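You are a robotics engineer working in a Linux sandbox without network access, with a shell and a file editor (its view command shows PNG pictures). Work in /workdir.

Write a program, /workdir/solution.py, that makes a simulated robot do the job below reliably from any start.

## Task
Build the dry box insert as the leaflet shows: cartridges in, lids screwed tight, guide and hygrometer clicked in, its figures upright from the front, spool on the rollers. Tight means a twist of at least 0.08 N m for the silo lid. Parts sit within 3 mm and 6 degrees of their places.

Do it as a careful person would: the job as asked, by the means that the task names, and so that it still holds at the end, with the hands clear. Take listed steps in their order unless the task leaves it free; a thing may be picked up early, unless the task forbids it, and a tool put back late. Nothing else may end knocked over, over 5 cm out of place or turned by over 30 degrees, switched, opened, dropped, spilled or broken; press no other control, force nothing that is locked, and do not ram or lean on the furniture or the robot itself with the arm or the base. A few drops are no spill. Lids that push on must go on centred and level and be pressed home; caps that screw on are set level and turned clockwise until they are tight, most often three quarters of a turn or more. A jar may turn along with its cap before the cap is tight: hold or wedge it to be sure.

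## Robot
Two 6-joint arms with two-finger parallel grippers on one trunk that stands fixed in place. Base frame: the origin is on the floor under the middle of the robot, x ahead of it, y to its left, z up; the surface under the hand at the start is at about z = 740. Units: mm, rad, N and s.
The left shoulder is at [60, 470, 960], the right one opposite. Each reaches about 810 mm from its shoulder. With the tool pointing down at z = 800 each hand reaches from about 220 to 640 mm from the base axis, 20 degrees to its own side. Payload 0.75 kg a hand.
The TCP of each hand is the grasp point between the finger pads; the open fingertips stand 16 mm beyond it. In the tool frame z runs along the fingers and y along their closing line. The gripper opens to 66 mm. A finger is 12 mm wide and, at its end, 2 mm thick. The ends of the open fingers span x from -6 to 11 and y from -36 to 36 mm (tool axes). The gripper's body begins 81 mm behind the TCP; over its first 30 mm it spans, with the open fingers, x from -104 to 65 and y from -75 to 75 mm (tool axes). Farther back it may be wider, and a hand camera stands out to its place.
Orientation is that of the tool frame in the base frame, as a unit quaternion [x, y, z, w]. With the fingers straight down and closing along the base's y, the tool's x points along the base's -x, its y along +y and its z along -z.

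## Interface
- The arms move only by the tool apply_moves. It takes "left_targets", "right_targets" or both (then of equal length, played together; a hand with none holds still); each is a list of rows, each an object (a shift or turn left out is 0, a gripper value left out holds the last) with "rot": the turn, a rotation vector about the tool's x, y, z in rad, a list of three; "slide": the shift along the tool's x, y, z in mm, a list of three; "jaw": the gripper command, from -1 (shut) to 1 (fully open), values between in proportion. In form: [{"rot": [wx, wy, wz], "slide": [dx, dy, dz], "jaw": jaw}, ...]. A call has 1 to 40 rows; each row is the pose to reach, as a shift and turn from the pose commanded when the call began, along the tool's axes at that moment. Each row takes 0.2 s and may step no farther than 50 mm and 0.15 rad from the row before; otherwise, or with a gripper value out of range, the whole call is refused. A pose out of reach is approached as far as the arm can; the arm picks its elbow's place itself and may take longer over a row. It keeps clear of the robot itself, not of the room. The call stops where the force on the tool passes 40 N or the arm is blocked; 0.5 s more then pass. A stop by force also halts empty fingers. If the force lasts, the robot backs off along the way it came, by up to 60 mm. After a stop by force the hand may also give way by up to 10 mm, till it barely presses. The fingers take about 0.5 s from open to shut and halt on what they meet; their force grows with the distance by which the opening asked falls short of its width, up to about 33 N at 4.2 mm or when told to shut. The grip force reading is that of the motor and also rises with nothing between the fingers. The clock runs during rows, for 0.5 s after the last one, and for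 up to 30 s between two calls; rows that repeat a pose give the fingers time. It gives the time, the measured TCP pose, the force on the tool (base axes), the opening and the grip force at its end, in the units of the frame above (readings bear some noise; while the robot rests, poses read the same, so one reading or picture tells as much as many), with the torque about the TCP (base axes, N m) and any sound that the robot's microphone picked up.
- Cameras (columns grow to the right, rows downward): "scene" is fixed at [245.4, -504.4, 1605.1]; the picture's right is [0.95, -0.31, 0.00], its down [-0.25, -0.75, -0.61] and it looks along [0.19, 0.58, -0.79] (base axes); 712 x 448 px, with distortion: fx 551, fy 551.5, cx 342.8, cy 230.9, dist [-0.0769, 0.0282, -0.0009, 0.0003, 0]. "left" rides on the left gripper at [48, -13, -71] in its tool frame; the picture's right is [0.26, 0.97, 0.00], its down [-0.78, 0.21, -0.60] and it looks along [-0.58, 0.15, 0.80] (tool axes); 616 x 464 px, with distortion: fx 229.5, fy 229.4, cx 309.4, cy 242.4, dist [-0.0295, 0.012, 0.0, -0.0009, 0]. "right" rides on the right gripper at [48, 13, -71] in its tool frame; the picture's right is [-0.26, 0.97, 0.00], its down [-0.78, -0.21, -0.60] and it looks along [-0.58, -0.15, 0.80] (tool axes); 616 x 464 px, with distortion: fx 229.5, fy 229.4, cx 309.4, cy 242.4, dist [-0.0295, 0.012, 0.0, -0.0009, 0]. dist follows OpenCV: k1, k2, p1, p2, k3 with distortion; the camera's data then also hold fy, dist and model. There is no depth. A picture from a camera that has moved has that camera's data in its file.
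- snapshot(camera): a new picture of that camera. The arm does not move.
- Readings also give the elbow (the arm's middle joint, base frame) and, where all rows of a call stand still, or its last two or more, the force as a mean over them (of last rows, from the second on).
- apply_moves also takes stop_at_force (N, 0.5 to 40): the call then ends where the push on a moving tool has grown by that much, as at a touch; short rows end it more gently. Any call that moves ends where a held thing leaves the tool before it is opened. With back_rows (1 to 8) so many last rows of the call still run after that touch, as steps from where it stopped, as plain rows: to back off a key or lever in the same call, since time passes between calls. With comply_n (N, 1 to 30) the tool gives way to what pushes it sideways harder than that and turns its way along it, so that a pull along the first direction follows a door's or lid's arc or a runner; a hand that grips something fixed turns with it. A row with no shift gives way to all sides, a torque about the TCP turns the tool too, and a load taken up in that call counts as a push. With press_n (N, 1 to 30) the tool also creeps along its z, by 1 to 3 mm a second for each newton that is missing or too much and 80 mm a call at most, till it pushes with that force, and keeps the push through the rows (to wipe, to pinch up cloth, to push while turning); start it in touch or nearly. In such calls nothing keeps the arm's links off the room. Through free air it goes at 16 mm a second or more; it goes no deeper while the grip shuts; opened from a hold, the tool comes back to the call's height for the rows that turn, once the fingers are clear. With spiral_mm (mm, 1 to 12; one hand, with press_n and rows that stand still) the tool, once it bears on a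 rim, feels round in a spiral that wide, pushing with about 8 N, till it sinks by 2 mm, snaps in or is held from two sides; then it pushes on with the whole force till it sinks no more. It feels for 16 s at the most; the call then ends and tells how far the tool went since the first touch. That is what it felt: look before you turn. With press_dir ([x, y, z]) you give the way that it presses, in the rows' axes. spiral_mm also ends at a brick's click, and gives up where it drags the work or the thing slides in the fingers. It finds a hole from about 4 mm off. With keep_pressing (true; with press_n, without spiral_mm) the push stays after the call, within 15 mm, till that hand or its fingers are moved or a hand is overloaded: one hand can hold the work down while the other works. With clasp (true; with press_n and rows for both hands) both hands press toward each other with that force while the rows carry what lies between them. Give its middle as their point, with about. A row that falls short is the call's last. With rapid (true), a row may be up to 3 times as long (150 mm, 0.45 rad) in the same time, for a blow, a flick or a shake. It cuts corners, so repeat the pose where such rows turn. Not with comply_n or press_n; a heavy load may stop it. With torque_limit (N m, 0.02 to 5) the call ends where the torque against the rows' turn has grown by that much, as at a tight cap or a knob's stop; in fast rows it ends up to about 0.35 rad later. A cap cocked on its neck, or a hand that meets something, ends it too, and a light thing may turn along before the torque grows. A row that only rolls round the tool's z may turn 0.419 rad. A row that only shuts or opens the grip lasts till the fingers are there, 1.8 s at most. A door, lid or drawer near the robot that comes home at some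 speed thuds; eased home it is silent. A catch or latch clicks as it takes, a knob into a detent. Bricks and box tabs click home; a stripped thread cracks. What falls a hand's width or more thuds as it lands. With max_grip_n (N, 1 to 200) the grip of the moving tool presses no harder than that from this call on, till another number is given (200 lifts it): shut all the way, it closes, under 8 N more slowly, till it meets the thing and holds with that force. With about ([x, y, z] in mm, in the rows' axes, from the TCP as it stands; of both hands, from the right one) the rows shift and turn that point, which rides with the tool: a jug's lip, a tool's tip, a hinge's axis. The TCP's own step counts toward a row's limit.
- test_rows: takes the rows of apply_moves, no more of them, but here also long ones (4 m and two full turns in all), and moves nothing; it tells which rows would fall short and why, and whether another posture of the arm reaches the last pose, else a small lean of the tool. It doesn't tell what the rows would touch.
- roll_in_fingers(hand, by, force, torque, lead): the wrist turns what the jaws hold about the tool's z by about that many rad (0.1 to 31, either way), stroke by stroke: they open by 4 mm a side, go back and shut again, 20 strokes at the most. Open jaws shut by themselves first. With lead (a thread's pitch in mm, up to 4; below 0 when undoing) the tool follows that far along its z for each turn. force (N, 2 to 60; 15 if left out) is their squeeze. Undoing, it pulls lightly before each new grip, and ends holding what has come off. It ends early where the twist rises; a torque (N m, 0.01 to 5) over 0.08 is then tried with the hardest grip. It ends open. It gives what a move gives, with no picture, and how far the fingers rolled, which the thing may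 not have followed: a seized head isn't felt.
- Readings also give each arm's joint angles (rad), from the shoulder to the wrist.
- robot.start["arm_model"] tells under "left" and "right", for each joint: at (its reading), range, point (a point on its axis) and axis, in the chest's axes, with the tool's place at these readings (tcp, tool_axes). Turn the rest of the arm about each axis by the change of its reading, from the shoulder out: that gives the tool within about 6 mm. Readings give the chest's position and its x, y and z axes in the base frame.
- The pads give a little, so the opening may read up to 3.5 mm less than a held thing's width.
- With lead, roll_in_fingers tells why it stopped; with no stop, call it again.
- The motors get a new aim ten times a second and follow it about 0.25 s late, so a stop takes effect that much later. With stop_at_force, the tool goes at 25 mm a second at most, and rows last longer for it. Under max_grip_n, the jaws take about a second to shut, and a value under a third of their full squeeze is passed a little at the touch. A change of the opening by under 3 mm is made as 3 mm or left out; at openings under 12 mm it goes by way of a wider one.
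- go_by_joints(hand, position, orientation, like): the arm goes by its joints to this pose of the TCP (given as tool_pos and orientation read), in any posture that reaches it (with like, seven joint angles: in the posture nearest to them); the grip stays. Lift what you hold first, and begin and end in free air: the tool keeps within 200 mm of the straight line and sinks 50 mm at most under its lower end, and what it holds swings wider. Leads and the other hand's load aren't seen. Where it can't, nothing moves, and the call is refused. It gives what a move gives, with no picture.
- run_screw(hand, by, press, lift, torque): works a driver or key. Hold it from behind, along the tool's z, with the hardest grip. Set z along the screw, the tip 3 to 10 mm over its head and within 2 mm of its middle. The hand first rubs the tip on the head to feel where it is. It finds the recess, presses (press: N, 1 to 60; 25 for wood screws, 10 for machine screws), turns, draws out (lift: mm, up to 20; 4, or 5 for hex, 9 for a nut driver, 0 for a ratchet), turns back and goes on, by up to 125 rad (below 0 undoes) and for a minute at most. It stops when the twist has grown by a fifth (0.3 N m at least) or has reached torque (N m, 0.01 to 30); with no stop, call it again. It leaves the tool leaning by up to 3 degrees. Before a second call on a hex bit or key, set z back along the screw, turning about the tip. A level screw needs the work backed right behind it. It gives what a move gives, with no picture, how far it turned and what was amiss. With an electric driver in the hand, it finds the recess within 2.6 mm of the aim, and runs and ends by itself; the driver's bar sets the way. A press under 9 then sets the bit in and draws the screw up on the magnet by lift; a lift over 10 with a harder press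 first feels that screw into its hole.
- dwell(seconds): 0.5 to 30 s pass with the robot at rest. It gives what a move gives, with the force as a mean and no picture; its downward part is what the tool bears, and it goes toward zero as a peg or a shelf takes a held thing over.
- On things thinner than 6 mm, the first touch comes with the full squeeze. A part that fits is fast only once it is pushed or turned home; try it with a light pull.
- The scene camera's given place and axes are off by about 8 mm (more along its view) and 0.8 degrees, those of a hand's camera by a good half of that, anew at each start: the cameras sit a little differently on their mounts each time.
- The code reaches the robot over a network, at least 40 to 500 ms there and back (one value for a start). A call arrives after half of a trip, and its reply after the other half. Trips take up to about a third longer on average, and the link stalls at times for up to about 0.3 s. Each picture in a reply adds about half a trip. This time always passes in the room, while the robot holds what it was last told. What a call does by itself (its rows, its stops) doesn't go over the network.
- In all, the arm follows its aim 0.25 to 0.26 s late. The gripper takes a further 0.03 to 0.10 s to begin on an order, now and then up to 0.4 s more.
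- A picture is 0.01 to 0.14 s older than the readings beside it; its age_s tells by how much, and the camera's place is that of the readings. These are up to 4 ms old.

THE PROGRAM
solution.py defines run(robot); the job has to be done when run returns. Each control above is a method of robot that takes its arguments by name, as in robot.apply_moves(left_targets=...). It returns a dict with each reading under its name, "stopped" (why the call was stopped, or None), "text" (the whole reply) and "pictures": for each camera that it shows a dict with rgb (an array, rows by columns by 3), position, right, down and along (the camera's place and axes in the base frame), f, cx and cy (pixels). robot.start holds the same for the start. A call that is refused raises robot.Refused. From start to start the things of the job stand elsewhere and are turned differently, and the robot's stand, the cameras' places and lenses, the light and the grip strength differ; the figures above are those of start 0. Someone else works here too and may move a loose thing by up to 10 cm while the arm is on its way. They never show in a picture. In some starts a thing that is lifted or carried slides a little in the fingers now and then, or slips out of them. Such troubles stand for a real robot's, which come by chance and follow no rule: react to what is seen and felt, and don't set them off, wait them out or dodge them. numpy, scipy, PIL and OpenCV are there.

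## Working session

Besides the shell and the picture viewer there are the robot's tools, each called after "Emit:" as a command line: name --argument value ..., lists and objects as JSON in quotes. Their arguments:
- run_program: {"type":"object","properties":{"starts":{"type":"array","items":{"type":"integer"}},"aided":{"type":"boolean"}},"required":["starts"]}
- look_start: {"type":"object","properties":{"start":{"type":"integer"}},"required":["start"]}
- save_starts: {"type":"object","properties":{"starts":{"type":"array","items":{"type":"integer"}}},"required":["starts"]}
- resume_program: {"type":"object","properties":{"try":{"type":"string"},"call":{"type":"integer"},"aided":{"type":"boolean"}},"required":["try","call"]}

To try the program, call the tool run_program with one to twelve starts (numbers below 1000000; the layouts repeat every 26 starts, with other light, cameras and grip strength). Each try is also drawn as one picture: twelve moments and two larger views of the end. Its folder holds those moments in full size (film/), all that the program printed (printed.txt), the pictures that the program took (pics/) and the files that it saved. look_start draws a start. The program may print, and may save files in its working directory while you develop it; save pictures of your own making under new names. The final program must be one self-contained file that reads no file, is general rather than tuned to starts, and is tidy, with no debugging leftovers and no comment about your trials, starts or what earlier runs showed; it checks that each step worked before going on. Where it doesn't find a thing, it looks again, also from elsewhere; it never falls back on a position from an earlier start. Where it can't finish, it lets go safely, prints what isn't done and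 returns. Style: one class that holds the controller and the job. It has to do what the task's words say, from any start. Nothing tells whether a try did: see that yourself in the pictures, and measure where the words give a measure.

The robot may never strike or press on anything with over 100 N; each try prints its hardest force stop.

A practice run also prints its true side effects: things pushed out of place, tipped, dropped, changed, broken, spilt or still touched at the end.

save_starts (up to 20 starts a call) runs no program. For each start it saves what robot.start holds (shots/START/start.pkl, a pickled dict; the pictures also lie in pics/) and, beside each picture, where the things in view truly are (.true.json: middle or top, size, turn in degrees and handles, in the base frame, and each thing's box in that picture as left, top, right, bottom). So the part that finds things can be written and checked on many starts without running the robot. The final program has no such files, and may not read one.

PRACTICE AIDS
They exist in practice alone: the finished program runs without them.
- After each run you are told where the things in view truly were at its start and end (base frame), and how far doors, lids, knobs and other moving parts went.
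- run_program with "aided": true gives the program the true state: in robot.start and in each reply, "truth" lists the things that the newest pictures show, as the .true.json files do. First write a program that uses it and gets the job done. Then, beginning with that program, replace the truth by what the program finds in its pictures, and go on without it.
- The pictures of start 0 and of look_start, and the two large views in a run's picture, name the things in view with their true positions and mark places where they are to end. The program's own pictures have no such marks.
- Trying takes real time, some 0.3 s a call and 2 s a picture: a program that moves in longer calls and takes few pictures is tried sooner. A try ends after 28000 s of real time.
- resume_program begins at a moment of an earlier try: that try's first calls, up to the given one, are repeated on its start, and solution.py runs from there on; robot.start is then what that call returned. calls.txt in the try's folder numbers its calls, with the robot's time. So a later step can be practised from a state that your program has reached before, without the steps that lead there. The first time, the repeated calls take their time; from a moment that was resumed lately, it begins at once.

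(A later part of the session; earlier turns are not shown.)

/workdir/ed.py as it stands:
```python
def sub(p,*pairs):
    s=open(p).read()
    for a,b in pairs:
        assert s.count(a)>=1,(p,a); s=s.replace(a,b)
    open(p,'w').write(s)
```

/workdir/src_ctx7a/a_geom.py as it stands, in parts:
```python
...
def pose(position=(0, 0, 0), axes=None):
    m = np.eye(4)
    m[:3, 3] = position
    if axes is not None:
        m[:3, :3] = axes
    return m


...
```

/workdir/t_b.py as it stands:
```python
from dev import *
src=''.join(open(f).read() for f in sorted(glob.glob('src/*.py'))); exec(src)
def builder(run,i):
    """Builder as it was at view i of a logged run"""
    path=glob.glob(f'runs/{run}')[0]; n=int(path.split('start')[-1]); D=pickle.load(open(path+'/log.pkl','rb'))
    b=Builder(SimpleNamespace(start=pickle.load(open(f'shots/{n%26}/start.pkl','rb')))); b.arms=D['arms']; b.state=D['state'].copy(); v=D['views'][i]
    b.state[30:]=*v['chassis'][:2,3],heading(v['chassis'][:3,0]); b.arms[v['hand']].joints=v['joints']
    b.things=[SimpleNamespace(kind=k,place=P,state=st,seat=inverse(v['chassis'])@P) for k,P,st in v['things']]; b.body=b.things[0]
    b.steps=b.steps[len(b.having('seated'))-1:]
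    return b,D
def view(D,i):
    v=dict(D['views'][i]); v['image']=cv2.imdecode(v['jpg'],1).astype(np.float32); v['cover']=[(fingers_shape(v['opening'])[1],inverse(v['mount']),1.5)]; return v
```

```bash
cd /workdir && cat src/n_find.py src/n_handle.py src/o_stand.py
```

```text
    def see(self, view, thing, shift=6.0, turn=0.1, play=None, share=0.5):
        """Fits a thing near where it is believed to be. Tells whether it was there."""
        camera, form = self.camera(view), self.forms[thing.kind]
        prior, cover = inverse(camera) @ thing.place, self.cover(view, thing)
        height, tilt = play or KINDS[thing.kind].play
        doubt = doubt_at(thing.place, shift, height, max(tilt, 0.3 * leaning(thing.kind, thing.place)), turn)
        fit = fit_shape(view, form, prior, doubt, cover, (5, 4, 3, 2, 2))
        if fit["share"] < 0.8:
            start = slide_shape(view, form, prior, int(np.clip(3 * shift * view["f"] / prior[2, 3], 6, 40)), cover)[0]
            fit = max(fit, fit_shape(view, form, start, doubt, cover, (8, 6, 4, 3, 2, 2), prior),
                      key=lambda one: one["count"])
        if fit["share"] < share or fit["count"] < 18:
            return False
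        thing.place = camera @ (figures_up(view, fit["place"]) if thing.kind == "hygrometer" else fit["place"])
        return True

    def see_load(self, view):
        """Fits the held thing in its own hand's picture. Tells whether it was there."""
        arm = self.arms[view["hand"]]
        prior = inverse(arm.mount) @ arm.held
        axes = np.kron(np.eye(2), arm.held[:3, :3])
        doubt = axes.T @ np.diag([2, 0.4, 2, 0.01, 0.04, 0.02]) ** 2 @ axes
        form = self.forms.get("held " + arm.load.kind, self.forms[arm.load.kind])
        fit = max((fit_shape(view, form, prior, doubt * scale, (), reaches)
                   for scale, reaches in ((1, (5, 4, 3, 2, 2)), (6, (20, 16, 12, 8, 6, 4, 3, 2, 2)))),
                  key=lambda one: one["count"])
        if fit["share"] < 0.5 or fit["count"] < 25:
            return False
        arm.held = arm.mount @ fit["place"]
        return True

    # ------------------------------------------------------------ finding

    def find_chassis(self, view):
        """Fits the chassis wherever it shows in a picture. Tells whether it does."""
        if self.see_chassis(view):
            return True
        back, fits = inverse(self.camera(view)), []
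        for guess in chassis_guesses(view, self.camera(view)):
            cover = [(self.forms[one.kind], back @ guess @ one.seat, 1.0) for one in self.having("seated")[1:]]
            start = slide_shape(view, self.forms["chassis"], back @ guess, 12, cover)[0]
            fits.append(fit_shape(view, self.forms["chassis"], start, [30, 30, 20, 0.07, 0.07, 0.1], cover,
                                  (12, 10, 8, 8, 6, 6, 4, 3, 2, 2)))
        fit = max(fits, key=lambda one: one["count"], default={"share": 0})
        if fit["share"] < 0.5 or fit["count"] < 150:
            return False
        if self.see_chassis(view, fit["place"]):
            return True
        self.put_chassis(self.camera(view) @ fit["place"], 30, 0.2)
        return self.see_chassis(view, fit["place"])

    def look_at(self, hand, point, distance, turn=0, pitch=20):
        """A picture of a point on the table, or from where the hand is if it can't get to see that point."""
        self.use(hand)
        tool = self.viewpoint(hand, np.array([*point[:2], TABLE + 20]), distance, turn, pitch)
        if tool is not None:
            self.travel(hand, tool)
        return self.look(hand)

    def seek_chassis(self, hand):
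        side = 1 if hand == "left" else -1
        for point in (self.state[30:32], (470, 0), (400, 150), (400, -150), (580, 0)):
            for turn in (20, -20):
                if self.find_chassis(self.look_at(hand, point, 390, side * turn)):
                    return
        raise RuntimeError("the chassis is not to be seen")

    def check_chassis(self, hand):
        """Looks at the chassis from where the hand is, or else from elsewhere. Tells whether the hand could stay."""
        view = self.look(hand)
        if self.arms[hand].load:
            self.see_load(view)
        if self.find_chassis(view):
            return True
        self.seek_chassis(hand)
        return False

    def spot(self, view, kind):
        """The places of all the things of a kind that stand free in a picture; after a setback, also of those that lean."""
        camera, form, spec, places = self.camera(view), self.forms[kind], KINDS[kind], []
        back = inverse(camera)
        cover = [(self.forms[one.kind], back @ one.place, 1.0) for one in self.things
                 if one.state == "seated" or one.state == "loose" and one.kind != kind]
        chances = [([NONE], max(spec.play[1], 0.02))]
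        if self.setbacks and len(self.having("loose", kind)) < self.wanted(kind):
            chances.append(([0.25 * level(yaw) for yaw in ALL_ROUND[::4]], 0.1))
        for x, y in patches(view, camera, kind):
            height, size = PAINTS[kind][2:]
            reach = int(np.clip(1.3 * size * view["f"] / np.linalg.norm(camera[:3, 3] - (x, y, TABLE)), 6, 40))
            for leans, tilt in chances:
                trials = [pivot((x, y, TABLE + height), lean) @ flat(x, y, TABLE + spec.perch, yaw) @ spec.stance
                          for lean in leans for yaw in np.arange(spec.turns) * np.pi / spec.turns]
                starts = [(*slide_shape(view, form, back @ trial, reach, cover), trial) for trial in trials]
                fits = []
                for start, _, trial in sorted(starts, key=lambda one: -one[1])[:3]:
                    prior = pose((*(camera @ start)[:2, 3], trial[2, 3]), trial[:3, :3])
                    doubt = doubt_at(prior, 15, spec.play[0] + 1, tilt, 0.3)
                    fits.append(fit_shape(view, form, start, doubt, cover, (5, 4, 3, 3, 2, 2), back @ prior))
                fit = max(fits, key=lambda one: one["count"])
                if fit["share"] > 0.62 and fit["count"] > 35 and share_shown(view, form, fit["place"], cover) > 0.6:
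                    place = camera @ (figures_up(view, fit["place"]) if kind == "hygrometer" else fit["place"])
                    places.append(place if kind == "roller" or len(leans) > 1 else standing(kind, place))
                    break
        return places

    def survey(self, view):
        """Brings the list of loose things up to date with a picture."""
        back = inverse(self.camera(view))
        for kind in reversed(KINDS):
            if not self.wanted(kind):
                continue
            form, seen = self.forms[kind], []
            for place in self.spot(view, kind):
                same = [one for one in self.things if one.kind == kind and np.linalg.norm((one.place - place)[:2, 3]) < 25]
                if not same:
                    same = [SimpleNamespace(kind=kind, state="loose")]
                    self.things += same
                if same[0].state == "loose":
                    same[0].place = place
                    seen.append(same[0])
            for one in self.having("loose", kind):
                if (all(one is not other for other in seen) and np.linalg.norm((back @ one.place)[:3, 3]) < 400
                        and share_shown(view, form, back @ one.place, self.cover(view, one)) > 0.9
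                        and not self.see(view, one, 10)):
                    self.forget(one)
        self.see_rest(view)

    def see_rest(self, view):
        """Fits the rest of the rollers and the guide, so that the fingers can keep clear of it."""
        for rest in self.having("idle"):
            return self.see(view, rest, play=(1.5, 0.006))
        for guide in self.having("loose", "guide"):
            for yaw in heading(guide.place[:3, 0]) + np.array([0, np.pi]):
                place = flat(*guide.place[:2, 3], TABLE, yaw) @ pose(-REST_X * EX)
                rest = SimpleNamespace(kind="rest", state="idle", place=place)
                if self.see(view, rest, 6, 0.2, (1.5, 0.006), share=0.7):
                    self.things.append(rest)
                    return True
        return False

    def see_neighbours(self, view, thing):
        self.see_rest(view)
        for other in self.having("loose"):
            if other is not thing and np.linalg.norm((other.place - thing.place)[:2, 3]) < 100:
                self.see(view, other, 4)

    def wanted(self, kind):
        return sum(step[0] == kind for step in self.steps)

    def search(self, hand, counts, first=()):
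        """Looks round, first at the points given, until so many loose things of each kind are known."""
        lookouts = [(hand, point, 0) for point in first]
        for one in (hand, HANDS[hand == "left"]):
            side = 1 if one == "left" else -1
            lookouts += [(one, (x, y * side), turn) for turn in (0, -40 * side) for x, y in LOOKOUTS]
        for number, (one, point, turn) in enumerate(lookouts):
            if number >= len(first) and all(len(self.having("loose", kind)) >= count for kind, count in counts.items()):
                return
            self.survey(self.look_at(one, point, 330, turn))

    # ------------------------------------------------------------ keeping clear

    def room(self, points, skip=()):
        """How far the nearest of these points is from the table, the robot's stand and the things."""
        gaps = [points[:, 2].min() - TABLE + 6, np.maximum(points[:, 0] - 190, points[:, 2] - 845).min()]
        return min(gaps + [distance_to(self.forms[one.kind], carry(inverse(one.place), points)).min()
                           for one in self.things if one.state != "held" and all(one is not other for other in skip)])

    def hand_and_load(self, hand):
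        """Points on the outside of the gripper and of what it holds, in the tool's axes."""
        arm = self.arms[hand]
        points = hand_points(max(arm.opening, 33 * (arm.jaw + 1)))
        if arm.load:
            return np.vstack([points, carry(arm.held, self.forms[arm.load.kind]["edges"][::4, :3])])
        return points

    def effort(self, hand, tool, reach_limit=REACH):
        """A cost for the arm's posture at a pose; infinite where it can't take it."""
        arm = self.arms[hand]
        reach = np.linalg.norm(wrist_reach(arm, tool))
        if reach > reach_limit:
            return np.inf
        joints = self.joints(hand, tool)
        if (np.minimum(joints - arm.limits[0], arm.limits[1] - joints) < JOINT_MARGINS).any() or abs(joints[4]) < 0.25:
            return np.inf
        return (max(reach - 560, 0) ** 2 / 200 + 0.5 * joints[5] ** 2 + 30 * max(0.55 - abs(joints[4]), 0)
                + joints[3] ** 2 + (joints[3] - arm.joints[3]) ** 2)

    def viewpoint(self, hand, point, distance, turn=0, pitch=20):
        """An easy tool pose from which the hand's camera sees a point from that far. It looks about
        turn degrees to the left of the way from its shoulder, with the fingers tipped by about pitch."""
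        arm, options = self.arms[hand], []
        outward = heading(point - arm.points[1])
        for left in range(-120, 121, 15):
            for tipped in range(0, 41, 10):
                for ahead in (0.2, 0.35, 0.5):
                    axes = pointing(outward + np.radians(left), np.radians(tipped))
                    tool = pose(point - axes @ (arm.mount[:3, 3] + distance * unit((-ahead, 0, 1))), axes)
                    cost = 0.1 * abs(left - turn) + 0.2 * abs(tipped - pitch) + 20 * ahead
                    options.append((cost + self.effort(hand, tool), tool))
        for cost, tool in sorted(options, key=lambda one: one[0]):
            if cost < np.inf and tool[0, 3] > 230 and self.room(carry(tool, hand_points(66))) > 20:
                return tool
        return None

    def travel(self, hand, target):
        """Takes the hand and its load to a pose, rising as far as the things on the way ask."""
        arm = self.arms[hand]
        if arm.lost:
            self.swing(hand, self.tool(hand))
        if arm.joints[4] * self.joints(hand, target)[4] < 0:
            self.move(hand, pose((*self.tool(hand)[:2, 3], max(self.tool(hand)[2, 3], 980)), self.tool(hand)[:3, :3]))
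            self.swing(hand, pose((*target[:2, 3], max(target[2, 3], 1000)), target[:3, :3]))
        start, points = self.tool(hand), self.hand_and_load(hand)
        enough = min(14, *(self.room(carry(end, points)) - 2 for end in (start, target)))
        for rise in (None, 0, 15, 30, 50, 75, 100, 140):
            top = max(start[2, 3], target[2, 3]) + (rise or 0)
            corners = [] if rise is None else [(*end[:2, 3], top) for end in (start, target)]
            if self.room(np.vstack([carry(tool, points) for tool in self.route(hand, target, corners, 0.5)])) > enough:
                break
        return self.move(hand, target, corners, 0.7 if arm.load else 1.0)

    def park(self, hand):
        side = 1 if hand == "left" else -1
        place = pose((300, 520 * side, 980), pointing(0.3 * side))
        if np.linalg.norm(self.tool(hand)[:3, 3] - place[:3, 3]) > 50:
            self.travel(hand, place)

    def use(self, hand):
        """Gets the other hand out of the way."""
        self.park(HANDS[hand == "left"])
        return self.arms[hand]

    # ------------------------------------------------------------ standing the chassis within reach

    def discs(self, skip=None):
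        return self.holders + [(*one.place[:2, 3], KINDS[one.kind].radius) for one in self.having("loose") if one is not skip]

    def seat_tools(self, kind, seat):
        """Tool poses in the chassis' axes from which a step can be done, each with a cost."""
        for spool in self.having("loose", "spool") if kind == "spool" else ():
            options = self.open_grasps("left", spool)
            if options:
                return [(tool, cost - options[0][0]) for cost, grasp in options
                        for tool in landings(kind, inverse(grasp) @ spool.place, seat)]
        return grasps(kind, seat)[:None if KINDS[kind].hand == "left" else 1]

    def spare(self, kind, seat, places):
        """How much reach is left for a step, with the chassis at each of these places."""
        arm = self.arms[KINDS[kind].hand]
        return np.max([spare_reach(arm, places @ tool) - 3 * cost for tool, cost in self.seat_tools(kind, seat)], 0)

    def plan_way(self):
        """The way to a stand at which the next step can be done, and as many after it as may be."""
        discs = self.discs()

        def toll(stands):
            places = stand_poses(stands)
            spare = np.max([spare_reach(arm, places @ pose((x, 0, 30), DOWN))
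                            for arm in self.arms.values() for x in (-SILO_X, SILO_X)], 0)
            return 1 + np.maximum(25 - chassis_gaps(stands, discs), 0) ** 2 / 30 + np.maximum(-spare, 0) / 20

        def price(stands):
            places = stand_poses(stands)
            spare = np.array([self.spare(kind, seat, places) for kind, seat in self.steps])
            doable = np.cumprod(spare > 2, 0)
            return (1e5 * (1 - doable[0]) + 1500 * (1 - doable[-1]) + 300 * (1 - doable).sum(0)
                    + (doable * np.maximum(22 - spare, 0) ** 2).sum(0) / 3
                    + 5 * np.maximum(22 - chassis_gaps(stands, discs), 0) ** 2)

        return cheapest_way(self.state[30:], toll, price)

    def choose_handle(self, way):
        """The hand and the grip, on a bare silo, the guide's socket or a roller's pocket, that get farthest along a way."""
        seated = self.having("seated")
        taken = [(one.kind, one.seat[0, 3]) for one in seated]
        grips = [(*grasp, 37) for x in (-SILO_X, SILO_X) if ("lid", x) not in taken
                 for grasp in grasps_from_above((x, 0, 36), ALL_ROUND)]
        if ("guide", SOCKET_X) not in taken:
            grips += [(tool, cost + 3, 27) for tool, cost in grasps_from_above((SOCKET_X, 0, 15), (0, np.pi))]
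        grips += [(tool, cost + 6, 32) for x in (-POCKET_X, POCKET_X) for y in (-36, 36)
                  for tool, cost in grasps_from_above((x, y, 22), (np.pi / 2, -np.pi / 2))]
        places, options = stand_poses(way), []
        for hand, arm in self.arms.items():
            for grip, cost, width in grips:
                count = np.argmin(np.r_[spare_reach(arm, places @ grip) > 0, False])
                options.append((cost + 0.02 * grip[:2, 3] @ -grip[:2, 0], count, hand, grip, width))
        best, choice = -np.inf, None
        for cost, count, hand, grip, width in sorted(options, key=lambda one: one[0] - 10 * one[1]):
            if count < 2 or 10 * count - cost < best:
                break
            points, tools, efforts = hand_points(width + 20), places @ grip, []
            if self.room(carry(tools[0], points), [self.body]) < 2:
                continue
            for before, tool in zip([tools[0], *tools], tools[:count]):
                effort = self.effort(hand, tool)
                if (effort == np.inf or np.abs(self.joints(hand, tool) - self.joints(hand, before)).max() > 1
                        or self.room(carry(tool, points), seated) < 6):
                    break
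                efforts.append(effort)
            if len(efforts) > 1 and 10 * len(efforts) - cost - max(efforts) > best:
                best, choice = 10 * len(efforts) - cost - max(efforts), (hand, grip, width, places[:len(efforts)])
        return choice

    def drag(self, hand, grip, width, places):
        self.use(hand)
        self.travel(hand, self.chassis() @ grip @ pose((0, 0, -90)))
        self.grip(hand, width + 20)
        for back in (35, 0):
            believed = self.chassis()
            if not self.check_chassis(hand) or np.linalg.norm(((self.chassis() - believed) @ grip)[:3, 3]) > 20:
                return
            self.move(hand, self.chassis() @ grip @ pose((0, 0, -back)), speed=0.6)
        if abs(self.grip(hand, 0) - width) < 5:
            hold = inverse(self.chassis()) @ self.tool(hand)
            halves = [a @ nudge(gap(a, b) * share) for a, b in zip(places, places[1:]) for share in (0.5, 1)]
            self.follow(hand, [pose(EZ) @ place @ grip for place in halves], free=False)
            self.put_chassis(self.tool(hand) @ inverse(hold), 4, 0.04)
        self.grip(hand, width + 20)
        self.move(hand, self.tool(hand) @ pose((0, 0, -90)))
        self.check_chassis(hand)

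    def stand_chassis(self):
        for _ in range(6):
            way = self.plan_way()
            choice = self.choose_handle(way) if len(way) > 1 else None
            if choice is None:
                break
            self.drag(*choice)
        self.stood = self.chassis()
```

```bash
cd /workdir && cat src/p_pick.py src/r_job.py
```

```text
    # ------------------------------------------------------------ taking and setting down

    def choose_landing(self, hand, thing, held, goals):
        """The cost and the pose of the easiest tool pose that brings a held thing to one of these goals."""
        options, points = [(np.inf, None)], hand_points(KINDS[thing.kind].width + 10)
        for tool in [tool for goal in goals for tool in landings(thing.kind, held, goal)]:
            cost = self.effort(hand, tool) + 0.03 * (self.chassis() - tool)[:3, 3] @ tool[:3, 0]
            if cost < min(one[0] for one in options):
                room = self.room(carry(tool, points), [thing])
                options.append((cost + 0.3 * max(6 - room, 0) ** 2 if room > -2 else np.inf, tool))
        return min(options, key=lambda one: one[0])

    def open_grasps(self, hand, thing):
        """The grasps on a thing that the hand can get to, each with a cost, the cheapest first."""
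        options, points = [], hand_points(KINDS[thing.kind].wide)
        for tool, cost in grasps(thing.kind, thing.place):
            cost += self.effort(hand, tool)
            if cost < np.inf and self.effort(hand, tool @ pose((0, 0, -60)), REACH + 15) < np.inf:
                room = self.room(np.vstack([carry(tool @ pose((0, 0, -back)), points) for back in (0, 15, 40)]), [thing])
                if room > 0:
                    options.append((cost + 0.15 * max(12 - room, 0) ** 2, tool))
        return sorted(options, key=lambda one: one[0])

    def choose_grasp(self, hand, thing, goal=None):
        """The cost and the pose of the easiest grasp on a thing; with a goal, of one in which it can be taken there."""
        best = np.inf, None
        for cost, tool in self.open_grasps(hand, thing):
            if cost - 5 >= best[0] or goal is not None and thing.kind == "lid" and tool[2, 2] > -0.999:
                continue
            if goal is not None:
                cost += self.choose_landing(hand, thing, inverse(tool) @ thing.place, [goal])[0]
            if cost < best[0]:
                best = cost, tool
        return best

    def over(self, hand, kind, held, goal):
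        """The tool pose nearest to the present one at which a part, held like this, is at its goal."""
        return align(kind, self.tool(hand) @ held, goal) @ inverse(held)

    def pick(self, hand, thing, grasp):
        """Looks again on the way to a grasp, grips and lifts. Tells whether the thing came along."""
        arm, spec, held = self.use(hand), KINDS[thing.kind], inverse(grasp) @ thing.place
        points = hand_points(spec.wide)
        enough = min(self.room(carry(grasp, points), [thing]) - 1.5, 4)
        self.travel(hand, grasp @ pose((0, 0, -85)))
        self.grip(hand, spec.wide)
        for back in (40, 0):
            view = self.look(hand)
            if not self.see(view, thing):
                return self.lose(hand, thing)
            self.see_neighbours(view, thing)
            planned, grasp = grasp, self.over(hand, thing.kind, held, thing.place)
            if apart(planned, grasp) > 20 or self.room(carry(grasp, points), [thing]) < enough:
                return False
            self.move(hand, grasp @ pose((0, 0, -back)), speed=0.6)
        self.see(self.look(hand), thing, 2.0, 0.03)
        if not self.grab(hand, thing):
            return False
        lifted = pose(30 * EZ) @ self.tool(hand)
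        self.move(hand, lifted, speed=0.6, free=spec.weight < 1)
        if self.tool(hand)[2, 3] < lifted[2, 3] - 15:
            self.heave(hand)
        return True

    def grab(self, hand, thing):
        """Shuts the fingers on a thing, or backs off if they don't meet it. Tells whether they hold it."""
        arm, spec = self.arms[hand], KINDS[thing.kind]
        if abs(self.grip(hand, 0) - spec.width) > 5:
            self.grip(hand, spec.wide)
            self.move(hand, self.tool(hand) @ pose((0, 0, -85)))
            return False
        arm.load, arm.weight, thing.state = thing, spec.weight, "held"
        arm.held = squared(thing.kind, inverse(self.tool(hand)) @ thing.place)
        return True

    def heave(self, hand):
        """For a load farther out than the shoulder can raise it: the wrist tips it out of its holder,
        and the arm swings it aside and draws it in over the table."""
        arm, start = self.arms[hand], self.tool(hand)
        shoulder, reach = arm.points[1], wrist_reach(arm, start)
        inward = -unit(reach * (1, 1, 0))
        tipped = pivot(shoulder + reach, 0.16 * unit(np.cross(start[:3, 2], EZ))) @ start
        aside = max((pivot(shoulder, EZ * angle) for angle in (-0.19, 0.19)),
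                    key=lambda turn: min(self.room(carry(turn @ pose(80 * inward) @ start, self.hand_and_load(hand))), 5)
                    - 0.01 * (turn @ start)[0, 3])
        for target in (tipped, aside @ tipped):
            self.move(hand, target, speed=0.4, free=False)
        for way in range(20, 160, 20):
            self.move(hand, aside @ pose(way * inward) @ tipped, speed=0.2, free=False)
            self.note(self.robot.dwell(seconds=2))
            if way > 50 and self.tool(hand)[2, 3] > tipped[2, 3] - 12:
                return
        raise RuntimeError(f"the {arm.load.kind} doesn't rise")

    def lose(self, hand, thing):
        """A thing isn't where it was believed to be: looks for it, first round there."""
        self.forget(thing)
        self.search(hand, {thing.kind: self.wanted(thing.kind)}, [thing.place[:3, 3]])
        return False

    def take(self, kind, seat):
        """Gets a part of this kind into its hand, held so that it can go to its seat.
        One that can't be gripped so where it stands is first brought nearer."""
        hand = KINDS[kind].hand
        for _ in range(8):
            self.search(hand, {kind: 1})
            for taker, goal in ((hand, self.chassis() @ seat), (hand, None), (HANDS[hand == "left"], None)):
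                options = [(*self.choose_grasp(taker, one, goal), one) for one in self.having("loose", kind)]
                _, grasp, thing = min(options, key=lambda one: one[0], default=(np.inf, None, None))
                if grasp is not None:
                    break
            else:
                self.things = [one for one in self.things if one.kind != kind or one.state != "loose"]
                raise RuntimeError(f"no {kind} is to be had")
            if self.pick(taker, thing, grasp):
                if goal is not None:
                    return
                self.set_down(taker)
        raise RuntimeError(f"the {kind} doesn't come into the fingers")

    def let_go(self, hand):
        arm = self.arms[hand]
        thing = arm.load
        thing.place, thing.state = self.tool(hand) @ arm.held, "loose"
        arm.load, arm.weight = None, 0.0
        opening, away = (66, -self.tool(hand)[:3, 2]) if thing.kind == "spool" else (KINDS[thing.kind].width + 14, EZ)
        self.grip(hand, opening)
        self.move(hand, pose(70 * away) @ self.tool(hand), speed=0.7)
        return thing

    def free_spots(self, hand, thing):
        """Spots on the table, the best first, which this hand reaches and where a thing can be taken from straight above."""
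        spots = np.mgrid[260:640:15.0, -600:600:15.0, TABLE:TABLE + 1].reshape(3, -1).T
        gaps = np.min([np.hypot(*(spots[:, :2] - (x, y)).T) - radius for x, y, radius in self.discs(thing)]
                      + [plate_gaps(*carry(inverse(self.chassis()), spots)[:, :2].T)], 0) - KINDS[thing.kind].radius
        cost = np.linalg.norm(spots - thing.place[:3, 3], axis=1) + 10 * np.maximum(55 - gaps, 0)
        for one, reach in ((KINDS[thing.kind].hand, 565), (hand, 690)):
            cost += 30 * np.maximum(np.hypot(*(spots - self.arms[one].points[1])[:, :2].T) - reach, 0)
        return spots[np.argsort(cost)[:60]]

    def set_down(self, hand):
        arm = self.arms[hand]
        kind = arm.load.kind
        yaws = ALL_ROUND if KINDS[kind].turns > 1 else (0,)
        for spot in self.free_spots(hand, arm.load):
            tool = self.choose_landing(hand, arm.load, arm.held, [flat(*spot, yaw) @ KINDS[kind].stance for yaw in yaws])[1]
            if tool is not None:
                goal = flat(*spot, 0) @ pose((0, 0, KINDS[kind].stance[2, 3]), (tool @ arm.held)[:3, :3])
                self.travel(hand, pose(25 * EZ) @ tool)
                self.see_load(self.look(hand))
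                self.move(hand, self.over(hand, kind, arm.held, pose(-EZ) @ goal), speed=0.5, push=5.0)
                thing = self.let_go(hand)
                thing.place = pose(-KINDS[kind].perch * EZ) @ standing(kind, thing.place)
                return
        raise RuntimeError(f"there is no room to set the {kind} down")

    # ------------------------------------------------------------ the job

    def get_ready(self):
        """Learns the errors of both arms and their cameras from the chassis, and finds the parts."""
        for hand, side in zip(HANDS, (1, -1)):
            self.use(hand)
            self.park(hand)
            self.grip(hand, 66)
            for turn in (0, 30, -30):
                if self.find_mount(hand):
                    break
                self.look_at(hand, (400, 480 * side), 330, turn, 0)
            self.seek_chassis(hand)
            for view in ((310, 0, 0), (300, -45, 20), (300, 45, 20), (320, 0, 40)):
                self.find_chassis(self.look_at(hand, self.state[30:32], *view))
            self.search(hand, {kind: self.wanted(kind) for kind, spec in KINDS.items() if spec.hand == hand},
                        [(x, y * side) for x, y in LOOKOUTS[:2]])
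        self.holders = [(*one.place[:2, 3], 48) for one in self.having("loose") if KINDS[one.kind].perch]
        self.stand_chassis()

    def recover(self, keep=False):
        """Gets the hands clear and empty after a setback; with keep, the step's part stays in the fingers."""
        for hand, arm in self.arms.items():
            thing = arm.load
            if thing and arm.opening < KINDS[thing.kind].width - 8:
                thing.place, arm.load, arm.weight, self.part = self.tool(hand) @ arm.held, None, 0.0, None
                self.forget(thing)
            if not arm.load:
                self.grip(hand, max(arm.opening + 14, 40))
            self.move(hand, pose(max(900 - self.tool(hand)[2, 3], 0) * EZ) @ self.tool(hand), speed=0.6)
            if thing and not arm.load:
                self.lose(hand, thing)
            elif thing and not (keep and thing is self.part):
                self.part = None
                self.set_down(hand)

    def build(self, kind, seat):
        """One step of the leaflet. A step that is begun again goes on from where its part has got to."""
        spec = KINDS[kind]
        hand, arm = spec.hand, self.arms[spec.hand]
        if self.part is None:
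            if self.spare(kind, seat, self.chassis()) < 0 or apart(self.stood, self.chassis()) > 35:
                self.stand_chassis()
            self.take(kind, seat)
            self.part, self.joined = arm.load, False
        if arm.load:
            (self.lay_spool if kind == "spool" else self.insert)(hand, seat)
        if not self.sits("right" if kind == "spool" else hand, self.part, seat, spec.unfast):
            if not self.joined:
                self.take_back(hand, seat)
            raise RuntimeError(f"the {kind} isn't in its seat")
        if kind == "lid" or kind in ("hygrometer", "guide") and not self.joined:
            if self.spare(kind, seat, self.chassis()) < -5:
                self.stand_chassis()
            self.use(hand)
            (self.screw if kind == "lid" else self.tamp)(hand, self.part)
            if not self.sits(hand, self.part, seat, 0):
                raise RuntimeError(f"the {kind} isn't home")
        self.part = None

    def work(self):
        while self.steps and self.setbacks < 6:
            try:
                if self.setbacks:
                    self.recover(keep=self.setbacks % 2 == 1)
                if self.stood is None:
                    self.get_ready()
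                self.build(*self.steps[0])
                self.steps, self.setbacks = self.steps[1:], 0
            except (RuntimeError, self.robot.Refused) as trouble:
                print(f"Setback: {trouble}.")
                self.setbacks += 1
        try:
            if self.setbacks:
                self.recover()
            for hand in HANDS:
                self.park(hand)
        except (RuntimeError, self.robot.Refused) as trouble:
            print(f"The hands are not clear: {trouble}.")
        print("Not done: " + ", ".join(kind for kind, _ in self.steps) + "." if self.steps else "The insert is built.")


def run(robot):
    Builder(robot).work()
```

```bash
cd /workdir && cat src/q_fit.py; cat x/trace.py
```

```text
    # ------------------------------------------------------------ putting the parts in

    def height(self, hand, seat):
        """How high the held thing is over its seat."""
        return (self.tool(hand) @ self.arms[hand].held - self.chassis() @ seat)[2, 3]

    def lower(self, hand, seat, height, **options):
        """Takes the held thing to a height over its seat. Tells whether it got there."""
        arm = self.arms[hand]
        goal = pose(height * EZ) @ self.chassis() @ seat
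        self.move(hand, self.over(hand, arm.load.kind, arm.held, goal), speed=0.5, free=False, **options)
        return self.height(hand, seat) < height + 4.5

    def landing(self, hand, seat):
        arm = self.arms[hand]
        tool = self.choose_landing(hand, arm.load, arm.held, [self.chassis() @ seat])[1]
        if tool is None:
            raise RuntimeError(f"the {arm.load.kind} can't reach its seat as it is held")
        return tool

    def hover(self, hand, seat):
        """Brings the held thing just over the mouth of its seat, by sight."""
        arm = self.arms[hand]
        mouth = KINDS[arm.load.kind].mouth
        for _ in range(4):
            self.travel(hand, pose((mouth + 35) * EZ) @ self.landing(hand, seat))
            for height in (mouth + 8, None):
                if not self.check_chassis(hand):
                    break
                goal = self.over(hand, arm.load.kind, arm.held, self.chassis() @ seat)
                if np.linalg.norm(gap(goal, self.tool(hand))[3:]) > 0.15 or np.linalg.norm((goal - self.tool(hand))[:2, 3]) > 20:
                    break
                if height is None:
                    return
                self.move(hand, pose(height * EZ) @ goal, speed=0.5)
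        raise RuntimeError(f"the {arm.load.kind} can't be brought over its seat")

    def press(self, hand, force, **options):
        self.send(hand, [self.arms[hand].aim] * 6, press_n=force, press_dir=(-self.tool(hand)[2, :3]).tolist(), **options)

    def insert(self, hand, seat):
        """Puts the held thing into its seat and lets go of it."""
        kind = self.arms[hand].load.kind
        spec = KINDS[kind]
        for _ in range(3):
            self.hover(hand, seat)
            if self.lower(hand, seat, spec.mouth - 7):
                self.lower(hand, seat, spec.unfast, push=3.0)
            if self.height(hand, seat) > spec.unfast + (1.7 if kind == "lid" else 4.5):
                self.press(hand, 8, spiral_mm=4)
            if self.height(hand, seat) < spec.unfast + 4.5:
                if kind == "guide":
                    self.click(hand)
                self.let_go(hand)
                return
            self.lower(hand, seat, spec.mouth + 20)
            self.put_chassis(self.chassis(), 5, 0.04)
        raise RuntimeError(f"the {kind} doesn't go into its seat")

    def see_spool(self, hand, spool, seat=None):
        """Fits the spool and the chassis in one picture; with a seat, the spool is taken to rest at its height."""
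        view = self.look(hand)
        state, spool.state = spool.state, "loose"
        seen = self.find_chassis(view)
        if seat is not None:
            spool.place = align("spool", spool.place, self.chassis() @ seat)
        seen = seen and self.see(view, spool, play=(4 if seat is None else 0.2, 0.03))
        spool.state = state
        if not seen:
            raise RuntimeError("the spool and the chassis don't show together")

    def lay_spool(self, hand, seat):
        """Lays the spool on the middle of the rollers while the other hand's camera watches from the side."""
        arm, watcher = self.arms[hand], HANDS[hand == "left"]
        spool, aim, middle = arm.load, seat, carry(self.chassis(), (0, 0, 60))
        self.travel(hand, pose(30 * EZ) @ self.landing(hand, seat))
        self.see_load(self.look(hand))
        turn = wrap(2 * (self.state[32] + 2.5 - heading(middle - self.arms[watcher].points[1]))) / 2
        tool = self.viewpoint(watcher, middle, 290, np.degrees(turn))
        if tool is not None:
            self.travel(watcher, tool)
        for tries_left in (2, 1, 0):
            for height in (12, 4, 0.5):
                spool.place = self.tool(hand) @ arm.held
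                self.see_spool(watcher, spool)
                arm.held = inverse(self.tool(hand)) @ spool.place
                self.lower(hand, aim, height)
            if tries_left and self.height(hand, seat) > 2.8:
                continue
            grasp = self.tool(hand)
            self.let_go(hand)
            self.see_spool(watcher, spool, seat)
            aside = (inverse(self.chassis()) @ spool.place)[1, 3]
            if abs(aside) < 1.8 or not tries_left:
                return
            aim = pose(-np.sign(aside) * EY) @ seat
            for back in (40, 0):
                self.move(hand, grasp @ pose((0, 0, -back)), speed=0.5)
            if not self.grab(hand, spool):
                return

    def sits(self, hand, thing, seat, height):
        """Looks, from several sides if need be, whether a thing is in its seat and at most this high over it.
        If it isn't, it is known as loose where it was last seen."""
        allowed = 0.1 if self.joined else 0.05 if thing.kind == "hygrometer" else 0.07
        self.put_chassis(self.chassis(), 6, 0.06)
        sighting = thing.place
        for turn in (None, 0, 50, -50, 20):
            middle = carry(self.chassis(), seat[:3, 3])
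            view = self.look(hand) if turn is None else self.look_at(hand, middle, 260, turn, 30)
            thing.state, thing.seat = "seated", seat
            self.place_seated()
            if not self.find_chassis(view):
                self.seek_chassis(hand)
                continue
            goal = pose(height / 2 * EZ) @ self.chassis() @ seat
            thing.state, thing.place = "loose", goal
            if self.see(view, thing, 3, 0.1, (3, 0.04), share=0.66):
                sighting, off = thing.place, (thing.place - goal)[:3, 3]
                askew = np.linalg.norm(gap(align(thing.kind, sighting, goal), sighting)[3:])
                if np.hypot(*off[:2]) < 4 and off[2] < height / 2 + 4 and askew < allowed:
                    thing.state = "seated"
                    self.place_seated()
                    return True
        thing.state, thing.place = "loose", sighting
        return False

    def take_back(self, hand, seat):
        """Lifts the step's part off the chassis where it lies askew, or looks for it if it is gone."""
        thing, self.part = self.part, None
        grasp = self.choose_grasp(hand, thing, self.chassis() @ seat)[1]
        if grasp is None:
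            self.lose(hand, thing)
        elif self.pick(hand, thing, grasp):
            self.part = thing

    # ------------------------------------------------------------ making them fast

    def click(self, hand):
        """Presses harder and harder until something snaps in."""
        for force in (14, 18, 22, 26, 30):
            if not self.joined:
                self.press(hand, force)

    def tamp(self, hand, thing):
        """Pushes a seated thing home with the tips of the shut fingers."""
        top = carry(thing.place, (0, 0, self.forms[thing.kind]["edges"][:, 2].max() + 3))
        options = grasps_from_above(top, ALL_ROUND, (0, 10, 20), pad=np.array([3.5, 0, 16]))
        tool = min(options, key=lambda one: one[1] + self.effort(hand, one[0]) + np.abs(gap(self.tool(hand), one[0])[5]))[0]
        self.travel(hand, pose(40 * EZ) @ tool)
        self.grip(hand, 0)
        self.move(hand, tool, speed=0.5)
        self.click(hand)
        self.move(hand, pose(70 * EZ) @ self.tool(hand))
        self.grip(hand, 66)
        if not self.joined:
            raise RuntimeError(f"the {thing.kind} hasn't clicked in")

    def twist(self, hand):
        """The torque with which what the hand grips resists being turned clockwise."""
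        arm = self.arms[hand]
        return -np.dot(self.reply[hand + "_wrist_torque"], forward(arm, arm.joints)[0][:3, 2])

    def wound_back(self, hand, point):
        """The tool pose that grips a lid at this point with a whole stroke of the wrist ahead."""
        yaw = heading(point - self.arms[hand].points[1])
        roll = self.joints(hand, pose(point, pointing(yaw)))[5]
        return pose(point, pointing(yaw + roll + STROKE / 2)) @ pose(-LID_PAD)

    def tighten(self, hand):
        """Turns on in small steps, pressing the chassis to the table. Tells whether the lid is tight."""
        start, twists = self.tool(hand), []
        for angle in np.arange(0, 0.4, 0.02):
            self.follow(hand, [start @ flat(0, 0, 0, angle)], push=14.0, free=False)
            twists.append(self.twist(hand))
            if twists[-1] > 3 * TIGHT:
                break
            if len(twists) > 6 and np.mean(twists[-4:]) < 1.4 * TIGHT:
                return False
        return True

    def screw(self, hand, lid):
        """Turns a lid that lies on its silo clockwise, stroke by stroke, until it is tight.
        The hand bears down all the while, so that the table keeps the chassis from turning along."""
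        arm, spec, turned, limit, stopped = self.arms[hand], KINDS["lid"], 0.0, 0.11, True
        for _ in range(8):
            if stopped:
                self.travel(hand, self.wound_back(hand, carry(lid.place, (0, 0, 70))))
                self.grip(hand, spec.wide)
                if not self.check_chassis(hand):
                    continue
            start = self.wound_back(hand, carry(lid.place, EZ * (GRIP_HEIGHTS["lid"] + max(spec.unfast - LEAD * turned, 0))))
            self.move(hand, start, speed=0.8, free=False)
            if abs(self.grip(hand, 0) - spec.width) > 5:
                break
            self.joined, first = True, arm.joints[5]
            self.follow(hand, [start] * 2, push=9.0, free=False)
            stroke = [start @ flat(0, 0, LEAD * angle, angle) for angle in np.arange(0.06, STROKE, 0.06)]
            stopped = self.follow(hand, stroke, push=9.0, free=False, torque_limit=limit)
            tight = stopped and self.tighten(hand)
            turned += arm.joints[5] - first
            self.grip(hand, spec.width + 14)
            if stopped:
                self.move(hand, pose(70 * EZ) @ self.tool(hand), speed=0.7)
                limit = min(limit + 0.015, 0.15)
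            if tight:
                return
        raise RuntimeError("the lid doesn't get tight")
# dev harness: traces the real Builder; truth is only written to the trace, never used for control
import pickle, time, traceback
np.set_printoptions(precision=1,suppress=True,linewidth=220)
DEG=np.array([1,1,1,57.3,57.3,57.3]); R=np.radians; OUT=[]; FITS=[]; VIEWS=[]; MOVES=[]; DEPTH=[0]; TRUTH={}; QUIET=[0]
NAMES={'insert chassis':'chassis','spool roller':'roller','desiccant cartridge':'cartridge','sample spool':'spool','silo lid':'lid','hygrometer':'hygrometer','filament guide':'guide'}
def true_things(truth):
    out=[]
    for t in truth:
        k=NAMES.get(t['name']); c=np.array(t['centre']); Y=rot(EZ*R(t['yaw']))
        if k=='chassis': P=pose(np.r_[c[:2],740]+Y@[18.5,27,0],Y)
        elif k=='roller': P=pose(c,Y@rot(EY*np.pi/2))
        elif k=='spool': P=pose(c,Y@rot(EX*np.pi/2))
        elif k: P=pose((*c[:2],t['foot_top_z'][0]),Y)
        else: continue
        out.append((k,P,t))
    return out
def log(*a): OUT.append(' '*DEPTH[0]+' '.join(str(x) for x in a))
def short(x):
    if isinstance(x,np.ndarray): return str(np.round(x[:3,3])) if x.shape==(4,4) else str(x) if x.size<7 else '..'
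    if isinstance(x,SimpleNamespace): return '%s@%s'%(x.kind,short(x.place)) if hasattr(x,'kind') else 'arm'
    if isinstance(x,dict): return 'v%d'%x['no'] if 'no' in x else str(x)
    if isinstance(x,(list,tuple)): return '('+' '.join(short(y) for y in x[:4])+')'
    if isinstance(x,float): return '%.2f'%x
    return str(x)
_fit=fit_shape
def fit_shape(*a,**k):
    f=_fit(*a,**k); FITS.append(f); return f
class Tap:
    def __init__(s,robot): s.r=robot; s.start=robot.start; s.Refused=robot.Refused; s.calls=0
    def __getattr__(s,name):
        def call(**k):
            rep=getattr(s.r,name)(**k); s.calls+=1
            if name=='snapshot': TRUTH['now']=true_things(rep.get('truth',[]))
            else:
                said=' | '.join(l for l in rep['text'].splitlines() if not l.startswith(('stops so far','left_','right_','chest','clock','left joints','right joints')))
                if said.strip(): log('SAID',said[:170])
            return rep
        return call
def rel(kind):
    tr=TRUTH.get('now',[]); C=[P for k,P,t in tr if k=='chassis']; out=''
    for k,P,t in tr:
        if k==kind and C and np.linalg.norm((P-C[0])[:2,3])<175: Q=inverse(C[0])@P; out+=' TRUE%s y%.0f t%d'%(Q[:3,3],np.degrees(heading(Q[:3,0 if k not in('roller','spool') else 2])),t['tilt'])
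    return out
class Dev(Builder):
    def look(s,hand):
        v=super().look(hand); v['no']=len(VIEWS); a=s.arms[hand]
        VIEWS.append(dict(jpg=cv2.imencode('.jpg',np.clip(v['image']+.5,0,255).astype(np.uint8),[1,97,cv2.IMWRITE_JPEG_SAMPLING_FACTOR,cv2.IMWRITE_JPEG_SAMPLING_FACTOR_444])[1],cam=s.camera(v),mount=a.mount,opening=a.opening,chassis=s.chassis(),things=[(t.kind,t.place,t.state) for t in s.things],held=a.load and (a.load.kind,a.held),truth=[t for k,P,t in TRUTH['now']],**{k:v[k] for k in v if k not in('image','cover')})); return v
    def follow(s,hand,tools,*a,**o):
        st=super().follow(hand,tools,*a,**o); e=(s.tool(hand)-tools[-1])[:3,3]; A=s.arms[hand]
        MOVES.append(dict(hand=hand,call=s.robot.calls,err=e,joints=A.joints,aim=A.aim,kw=o,force=s.reply[hand+'_ft_force'],tool=s.tool(hand)))
        if np.linalg.norm(e)>7: log('FAR',hand,e,'at',short(tools[-1]))
        return st
    def see_rest(s,*a):
        QUIET[0]+=1; r=super().see_rest(*a); QUIET[0]-=1; return r
    def see_neighbours(s,*a):
        QUIET[0]+=1; super().see_neighbours(*a); QUIET[0]-=1
def trace(name,extra=None,head=False):
    f=getattr(Dev,name)
    def g(s,*a,**k):
        n=len(FITS); args=' '.join(short(x) for x in a); before=s.chassis()
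        if head: log('%s %s  #%d t%.0f'%(name.upper(),args,s.robot.calls,s.reply['clock'])); DEPTH[0]+=1
        try: r=f(s,*a,**k)
        finally: DEPTH[0]-=head
        if (not head or extra or r is not None) and not (name=='see' and QUIET[0]):
            best=max(FITS[n:],key=lambda f:f['count'],default=None)
            log(name,'' if head else args,'->',short(r),'%.2f/%d'%(best['share'],best['count']) if best and not head else '',extra(s,a,r,before) if extra else '')
        return r
    setattr(Dev,name,g)
F_=lambda s,h:'F%s'%np.round(s.reply.get(h+'_mean force',s.reply[h+'_ft_force']))
def seen(s,a,r,b):
    t=a[1]; T=[(np.linalg.norm((P-t.place)[:3,3]),u) for k,P,u in TRUTH['now'] if k==t.kind]; d,u=min(T,key=lambda o:o[0],default=(0,None))
    return (short(inverse(s.chassis())@t.place) if np.linalg.norm((t.place-s.chassis())[:2,3])<160 else '')+('' if r or not u else ' TRUTH %s tilt %d'%(u['centre'],u['tilt']))
trace('see_chassis',lambda s,a,r,b:(gap(b,s.chassis())*DEG)[[0,1,5]]); trace('see',seen); trace('find_mount')
trace('see_load',lambda s,a,r,b:'%s tilt %.1f'%(s.arms[a[0]['hand']].held[:3,3],np.degrees(np.arcsin(np.clip(s.arms[a[0]['hand']].held[0,2],-1,1)))))
trace('survey',lambda s,a,r,b:' '.join(short(t) for t in s.having('loose')))
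trace('lower',lambda s,a,r,b:'%s %s'%((s.tool(a[0])@s.arms[a[0]].held-s.chassis()@a[1])[:3,3],F_(s,a[0])))
trace('press',lambda s,a,r,b:'%s %s'%(short(inverse(s.chassis())@s.tool(a[0])@(s.arms[a[0]].held if s.arms[a[0]].load else np.eye(4))),F_(s,a[0])))
trace('twist'); trace('click',lambda s,a,r,b:'%s %s'%(s.joined,F_(s,a[0])))
trace('tighten',lambda s,a,r,b:'roll %.2f %s'%(s.arms[a[0]].joints[5],F_(s,a[0])),True)
trace('pick',lambda s,a,r,b:'open %.1f pitch %.0f'%(s.arms[a[0]].opening,np.degrees(np.arccos(np.clip(-a[2][2,2],-1,1)))),True)
trace('sits',lambda s,a,r,b:rel(a[1].kind),True); trace('drag',lambda s,a,r,b:s.state[30:]*[1,1,57.3],True)
for n in('build','get_ready','recover','set_down','screw','tamp','hover','lose','seek_chassis','stand_chassis','lay_spool','heave','take_back'): trace(n,None,True)
_print=print
def print(*a): log('PRINT',*a); _print(*a)
def finish(b):
    if 'truth' in b.robot.start:
        seenk={}
        for c in('scene','left','right'):
            b.robot.snapshot(camera=c)
            for k,P,t in TRUTH['now']: seenk[k,tuple(t['centre'])]=(k,P,t)
        TRUTH['now']=list(seenk.values())
        for k in KINDS: log('END',k,rel(k))
    open('trace.txt','w').write('\n'.join(OUT)+'\n'); pickle.dump(dict(views=VIEWS,moves=MOVES,state=b.state,arms=b.arms),open('log.pkl','wb'))
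def run(robot):
    b=Dev(Tap(robot))
    try: b.work()
    except Exception: log(traceback.format_exc()); _print(traceback.format_exc()[-600:])
    finally: finish(b)
```

```bash
cd /workdir && cat t_bias.py; cat t_plan.py; ls runs | tail -30; cat ts.py
```

```text
from t_b import *
import re
NM={'hygrometer':'hygrometer','lid':'silo lid','guide':'filament guide','cartridge':'desiccant cartridge'}
rows={k:[] for k in NM}
for path in sorted(sum([glob.glob('runs/'+a+'*') for a in sys.argv[1:]],[])):
    try: tr=open(path+'/trace.txt').read(); D=pickle.load(open(path+'/log.pkl','rb'))
    except Exception: continue
    for blk in tr.split('\nBUILD ')[1:]:
        kind=blk.split()[0]
        if kind not in NM: continue
        m=re.search(r'see_chassis v(\d+) -> True.*\n lower (\w+) \[(.*?)\] \S+ -> (\w+)\s+\[(.*?)\].*\n( lower .*?-> (\w+)\s+\[(.*?)\])?',blk)
        if not m: continue
        v=D['views'][int(m[1])]; seat=np.array(m[3].split(),float); off=np.array(m[5].split(),float); last=np.array((m[8] or m[5]).split(),float)
        ok=last[2]<KINDS[kind].unfast+(1.7 if kind=='lid' else 3.5)
        tool=v['cam']@inverse(v['mount']); P=tool@v['held'][1]; bel=carry(inverse(v['chassis']),P[:3,3])
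        T=[t for t in v['truth'] if t['name']==NM[kind]]; C=[t for t in v['truth'] if t['name']=='insert chassis']
        if not T or not C: continue
        Y=rot(EZ*np.radians(C[0]['yaw'])); Cp=pose(np.r_[C[0]['centre'][:2],740]+Y@[18.5,27,0],Y)
        t=max(T,key=lambda t:t['centre'][2]); tru=carry(inverse(Cp),t['centre']); h={'hygrometer':10,'lid':14,'guide':41,'cartridge':27}[kind]
        belc=carry(inverse(v['chassis']),carry(P,h*EZ))
        out=unit((P[:3,3]-(60,470 if m[2]=='left' else -470,0))*(1,1,0)); B=np.array([out,np.cross(EZ,out),EZ])
        fwd=unit(-tool[:3,0]*(1,1,0)); B2=np.array([fwd,np.cross(EZ,fwd),EZ])
        hov=B@(v['chassis'][:3,:3]@(bel-seat))
        rows[kind].append([ok,*(B2@v['chassis'][:3,:3]@(tru-belc))[:3],*hov[:2],*(B@off)[:2],np.degrees(np.arccos(-tool[2,2])),t['tilt']])
for k,r in rows.items():
    r=np.array(r,float); print(k,len(r),'ok',int(r[:,0].sum()),' cols: vision err(fwd,left,z) hover off(out,left) end off(out,left) pitch tilt')
    for name,sel in (('ok',r[:,0]>0),('bad',r[:,0]==0)):
        if sel.any(): print('  ',name,'mean',r[sel,1:].mean(0).round(2),'sd',r[sel,1:].std(0).round(2))
r=np.array(rows['hygrometer']); print(r[r[:,0]==0,1:].round(1))
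from t_b import *
from an_lay import layout
exec(open('x/trace.py').read().split('def log(')[0].split('NAMES=')[0]); NAMES={'insert chassis':'chassis','spool roller':'roller','desiccant cartridge':'cartridge','sample spool':'spool','silo lid':'lid','hygrometer':'hygrometer','filament guide':'guide'}
exec('def true_things'+open('x/trace.py').read().split('def true_things')[1].split('def log(')[0])
def fake(n):
    b=Builder(SimpleNamespace(start=pickle.load(open(f'shots/{n}/start.pkl','rb'))))
    for k,P,t in true_things([t for L in layout(n).values() for t in L]):
        if k=='chassis': b.put_chassis(P,1,1)
        else: b.things.append(SimpleNamespace(kind=k,place=P,state='loose'))
    b.holders=[(*t.place[:2,3],48) for t in b.things if t.kind in KINDS and KINDS[t.kind].perch]
    return b
def stand(b):
    out=''
    for _ in range(6):
        way=b.plan_way()
        if len(way)<2: break
        c=b.choose_handle(way)
        if c is None: return out+' NOHANDLE'
        g=min(chassis_gaps(way[:len(c[3])],b.discs()))
        b.put_chassis(c[3][-1],1,1); out+=' |%s%.0f p%.0f %d/%d g%.0f>%d,%d,%d'%(c[0][0],c[1][0,3],np.degrees(np.arccos(-c[1][2,2])),len(c[3]),len(way),g,*b.state[30:32],np.degrees(wrap(b.state[32])))
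    return out
if __name__=='__main__':
  for n in [int(a) for a in sys.argv[1:]] or range(26):
    b=fake(n); t0=time.time(); out='%d'%n+stand(b)
    while b.steps:
        kind,seat=b.steps[0]; h=KINDS[kind].hand
        if b.spare(kind,seat,b.chassis())<0: out+=stand(b)
        b.steps=b.steps[1:]; opts=sorted([(*b.choose_grasp(h,t,b.chassis()@seat),t) for t in b.having('loose',kind)],key=lambda o:o[0])
        if not opts: out+=' %s?'%kind[0]; continue
        c,g,t=opts[0]
        if g is not None: out+=' %s%.0f'%(kind[0],c if kind=='spool' else np.degrees(np.arccos(-g[2,2])))
        else: out+=' %s:%s'%(kind[0],'stage' if b.choose_grasp(h,t)[1] is not None else 'NONE')
        t.state='seated'; t.seat=seat; b.place_seated()
    print(out,'%.0fs'%(time.time()-t0),flush=True)
025_start55
025_start69
025_start70
025_start71
025_start72
025_start73
026_start132
026_start73
026_start74
026_start75
026_start76
026_start77
026_start94
026_start99
027_start102
027_start125
027_start128
027_start74
027_start76
027_start78
027_start88
027_start93
028_start78
028_start79
028_start81
028_start82
028_start83
028_start84
028_start88
028_start93
# usage: ts.py runprefix  -> the notable lines of each trace
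import sys,glob,re
for d in sorted(glob.glob(f'runs/{sys.argv[1]}*')):
    try: L=open(d+'/trace.txt').read().splitlines()
    except OSError: continue
    print('==',d[5:],' '.join(re.sub(r'\s+',' ',l[4:].replace('TRUE','')) for l in L if l.startswith('END')))
    step=''; n=0
    for l in L:
        s=re.sub(r'\s+',' ',l.strip())
        if s.startswith('BUILD'): step=s.split()[1][:4]
        if (('-> False' in s and not (s.startswith('see_chassis') and not step)) or s.startswith(('PRINT S','PRINT N','PRINT The h','HEAVE','SET_DOWN','LOSE','Trace')) or (s.startswith('press') and ' 8 ' in s)
            or (s.startswith('SAID') and 'snap' not in s and 'torque grew' not in s) or (s.startswith('DRAG') and step)):
            n+=1
            if n<=int((sys.argv+[14])[2]): print('  ',step,s[:150])
```

```bash
cd /workdir && python3 t_bias.py 026 027 028 | head -14; python3 - <<'E'
from ed import sub
sub('src/n_find.py',('''        arm.held = arm.mount @ fit["place"]
        return True
''','''        # Blur makes a near thing look a little larger, and so nearer, than it is.
        arm.held = arm.mount @ pose(1.009 * fit["place"][:3, 3], fit["place"][:3, :3])
        return True
'''))
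E
python3 build.py x/trace.py
```

```text
hygrometer 27 ok 11  cols: vision err(fwd,left,z) hover off(out,left) end off(out,left) pitch tilt
   ok mean [ 0.67 -0.07 -0.48  0.12 -0.03  0.42  0.12 14.65  0.55] sd [ 0.45  0.5   0.44  0.58  0.76  0.69  0.41 12.79  0.5 ]
   bad mean [ 0.48 -0.14 -0.66  0.78 -0.12  1.39 -0.06 27.71  0.44] sd [0.57 0.35 0.37 0.7  0.81 0.58 0.86 9.32 0.5 ]
lid 49 ok 39  cols: vision err(fwd,left,z) hover off(out,left) end off(out,left) pitch tilt
   ok mean [ 0.54  0.09 -0.73 -0.02  0.03  0.09 -0.12  0.81  0.67] sd [0.67 0.54 0.5  0.83 0.73 0.94 0.67 0.49 0.57]
   bad mean [ 0.95 -0.02 -1.07  0.06  0.04  0.1   0.59  1.78  1.4 ] sd [0.74 0.62 0.87 0.7  0.63 0.91 0.68 2.29 0.92]
guide 21 ok 12  cols: vision err(fwd,left,z) hover off(out,left) end off(out,left) pitch tilt
   ok mean [ 0.51  0.26 -0.67 -1.07 -0.16 -0.1  -0.25 10.95  0.67] sd [0.62 0.62 0.83 1.49 0.82 0.47 0.21 0.43 0.47]
   bad mean [ 0.44  1.   -1.02  0.29  0.46  0.89  0.16 11.05  1.  ] sd [0.49 0.39 0.41 0.74 0.81 0.61 0.42 0.37 0.  ]
cartridge 48 ok 45  cols: vision err(fwd,left,z) hover off(out,left) end off(out,left) pitch tilt
   ok mean [ 0.56 -0.03 -1.04 -0.22 -0.35 -0.14  0.04  2.99  0.18] sd [0.63 0.6  0.8  0.89 0.58 0.52 0.71 6.4  0.38]
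   bad mean [ 1.13 -0.19 -1.34  0.89 -0.13  0.47 -0.57 26.18  0.33] sd [ 0.55  0.74  0.39  0.26  0.16  0.12  0.15 18.4   0.47]
[[-0.1 -0.4 -0.4  0.6  1.   1.1  1.  29.6  0. ]
 [ 0.9  0.3 -1.1  0.8  0.   0.5  0.2 20.4  1. ]
1912 lines
```

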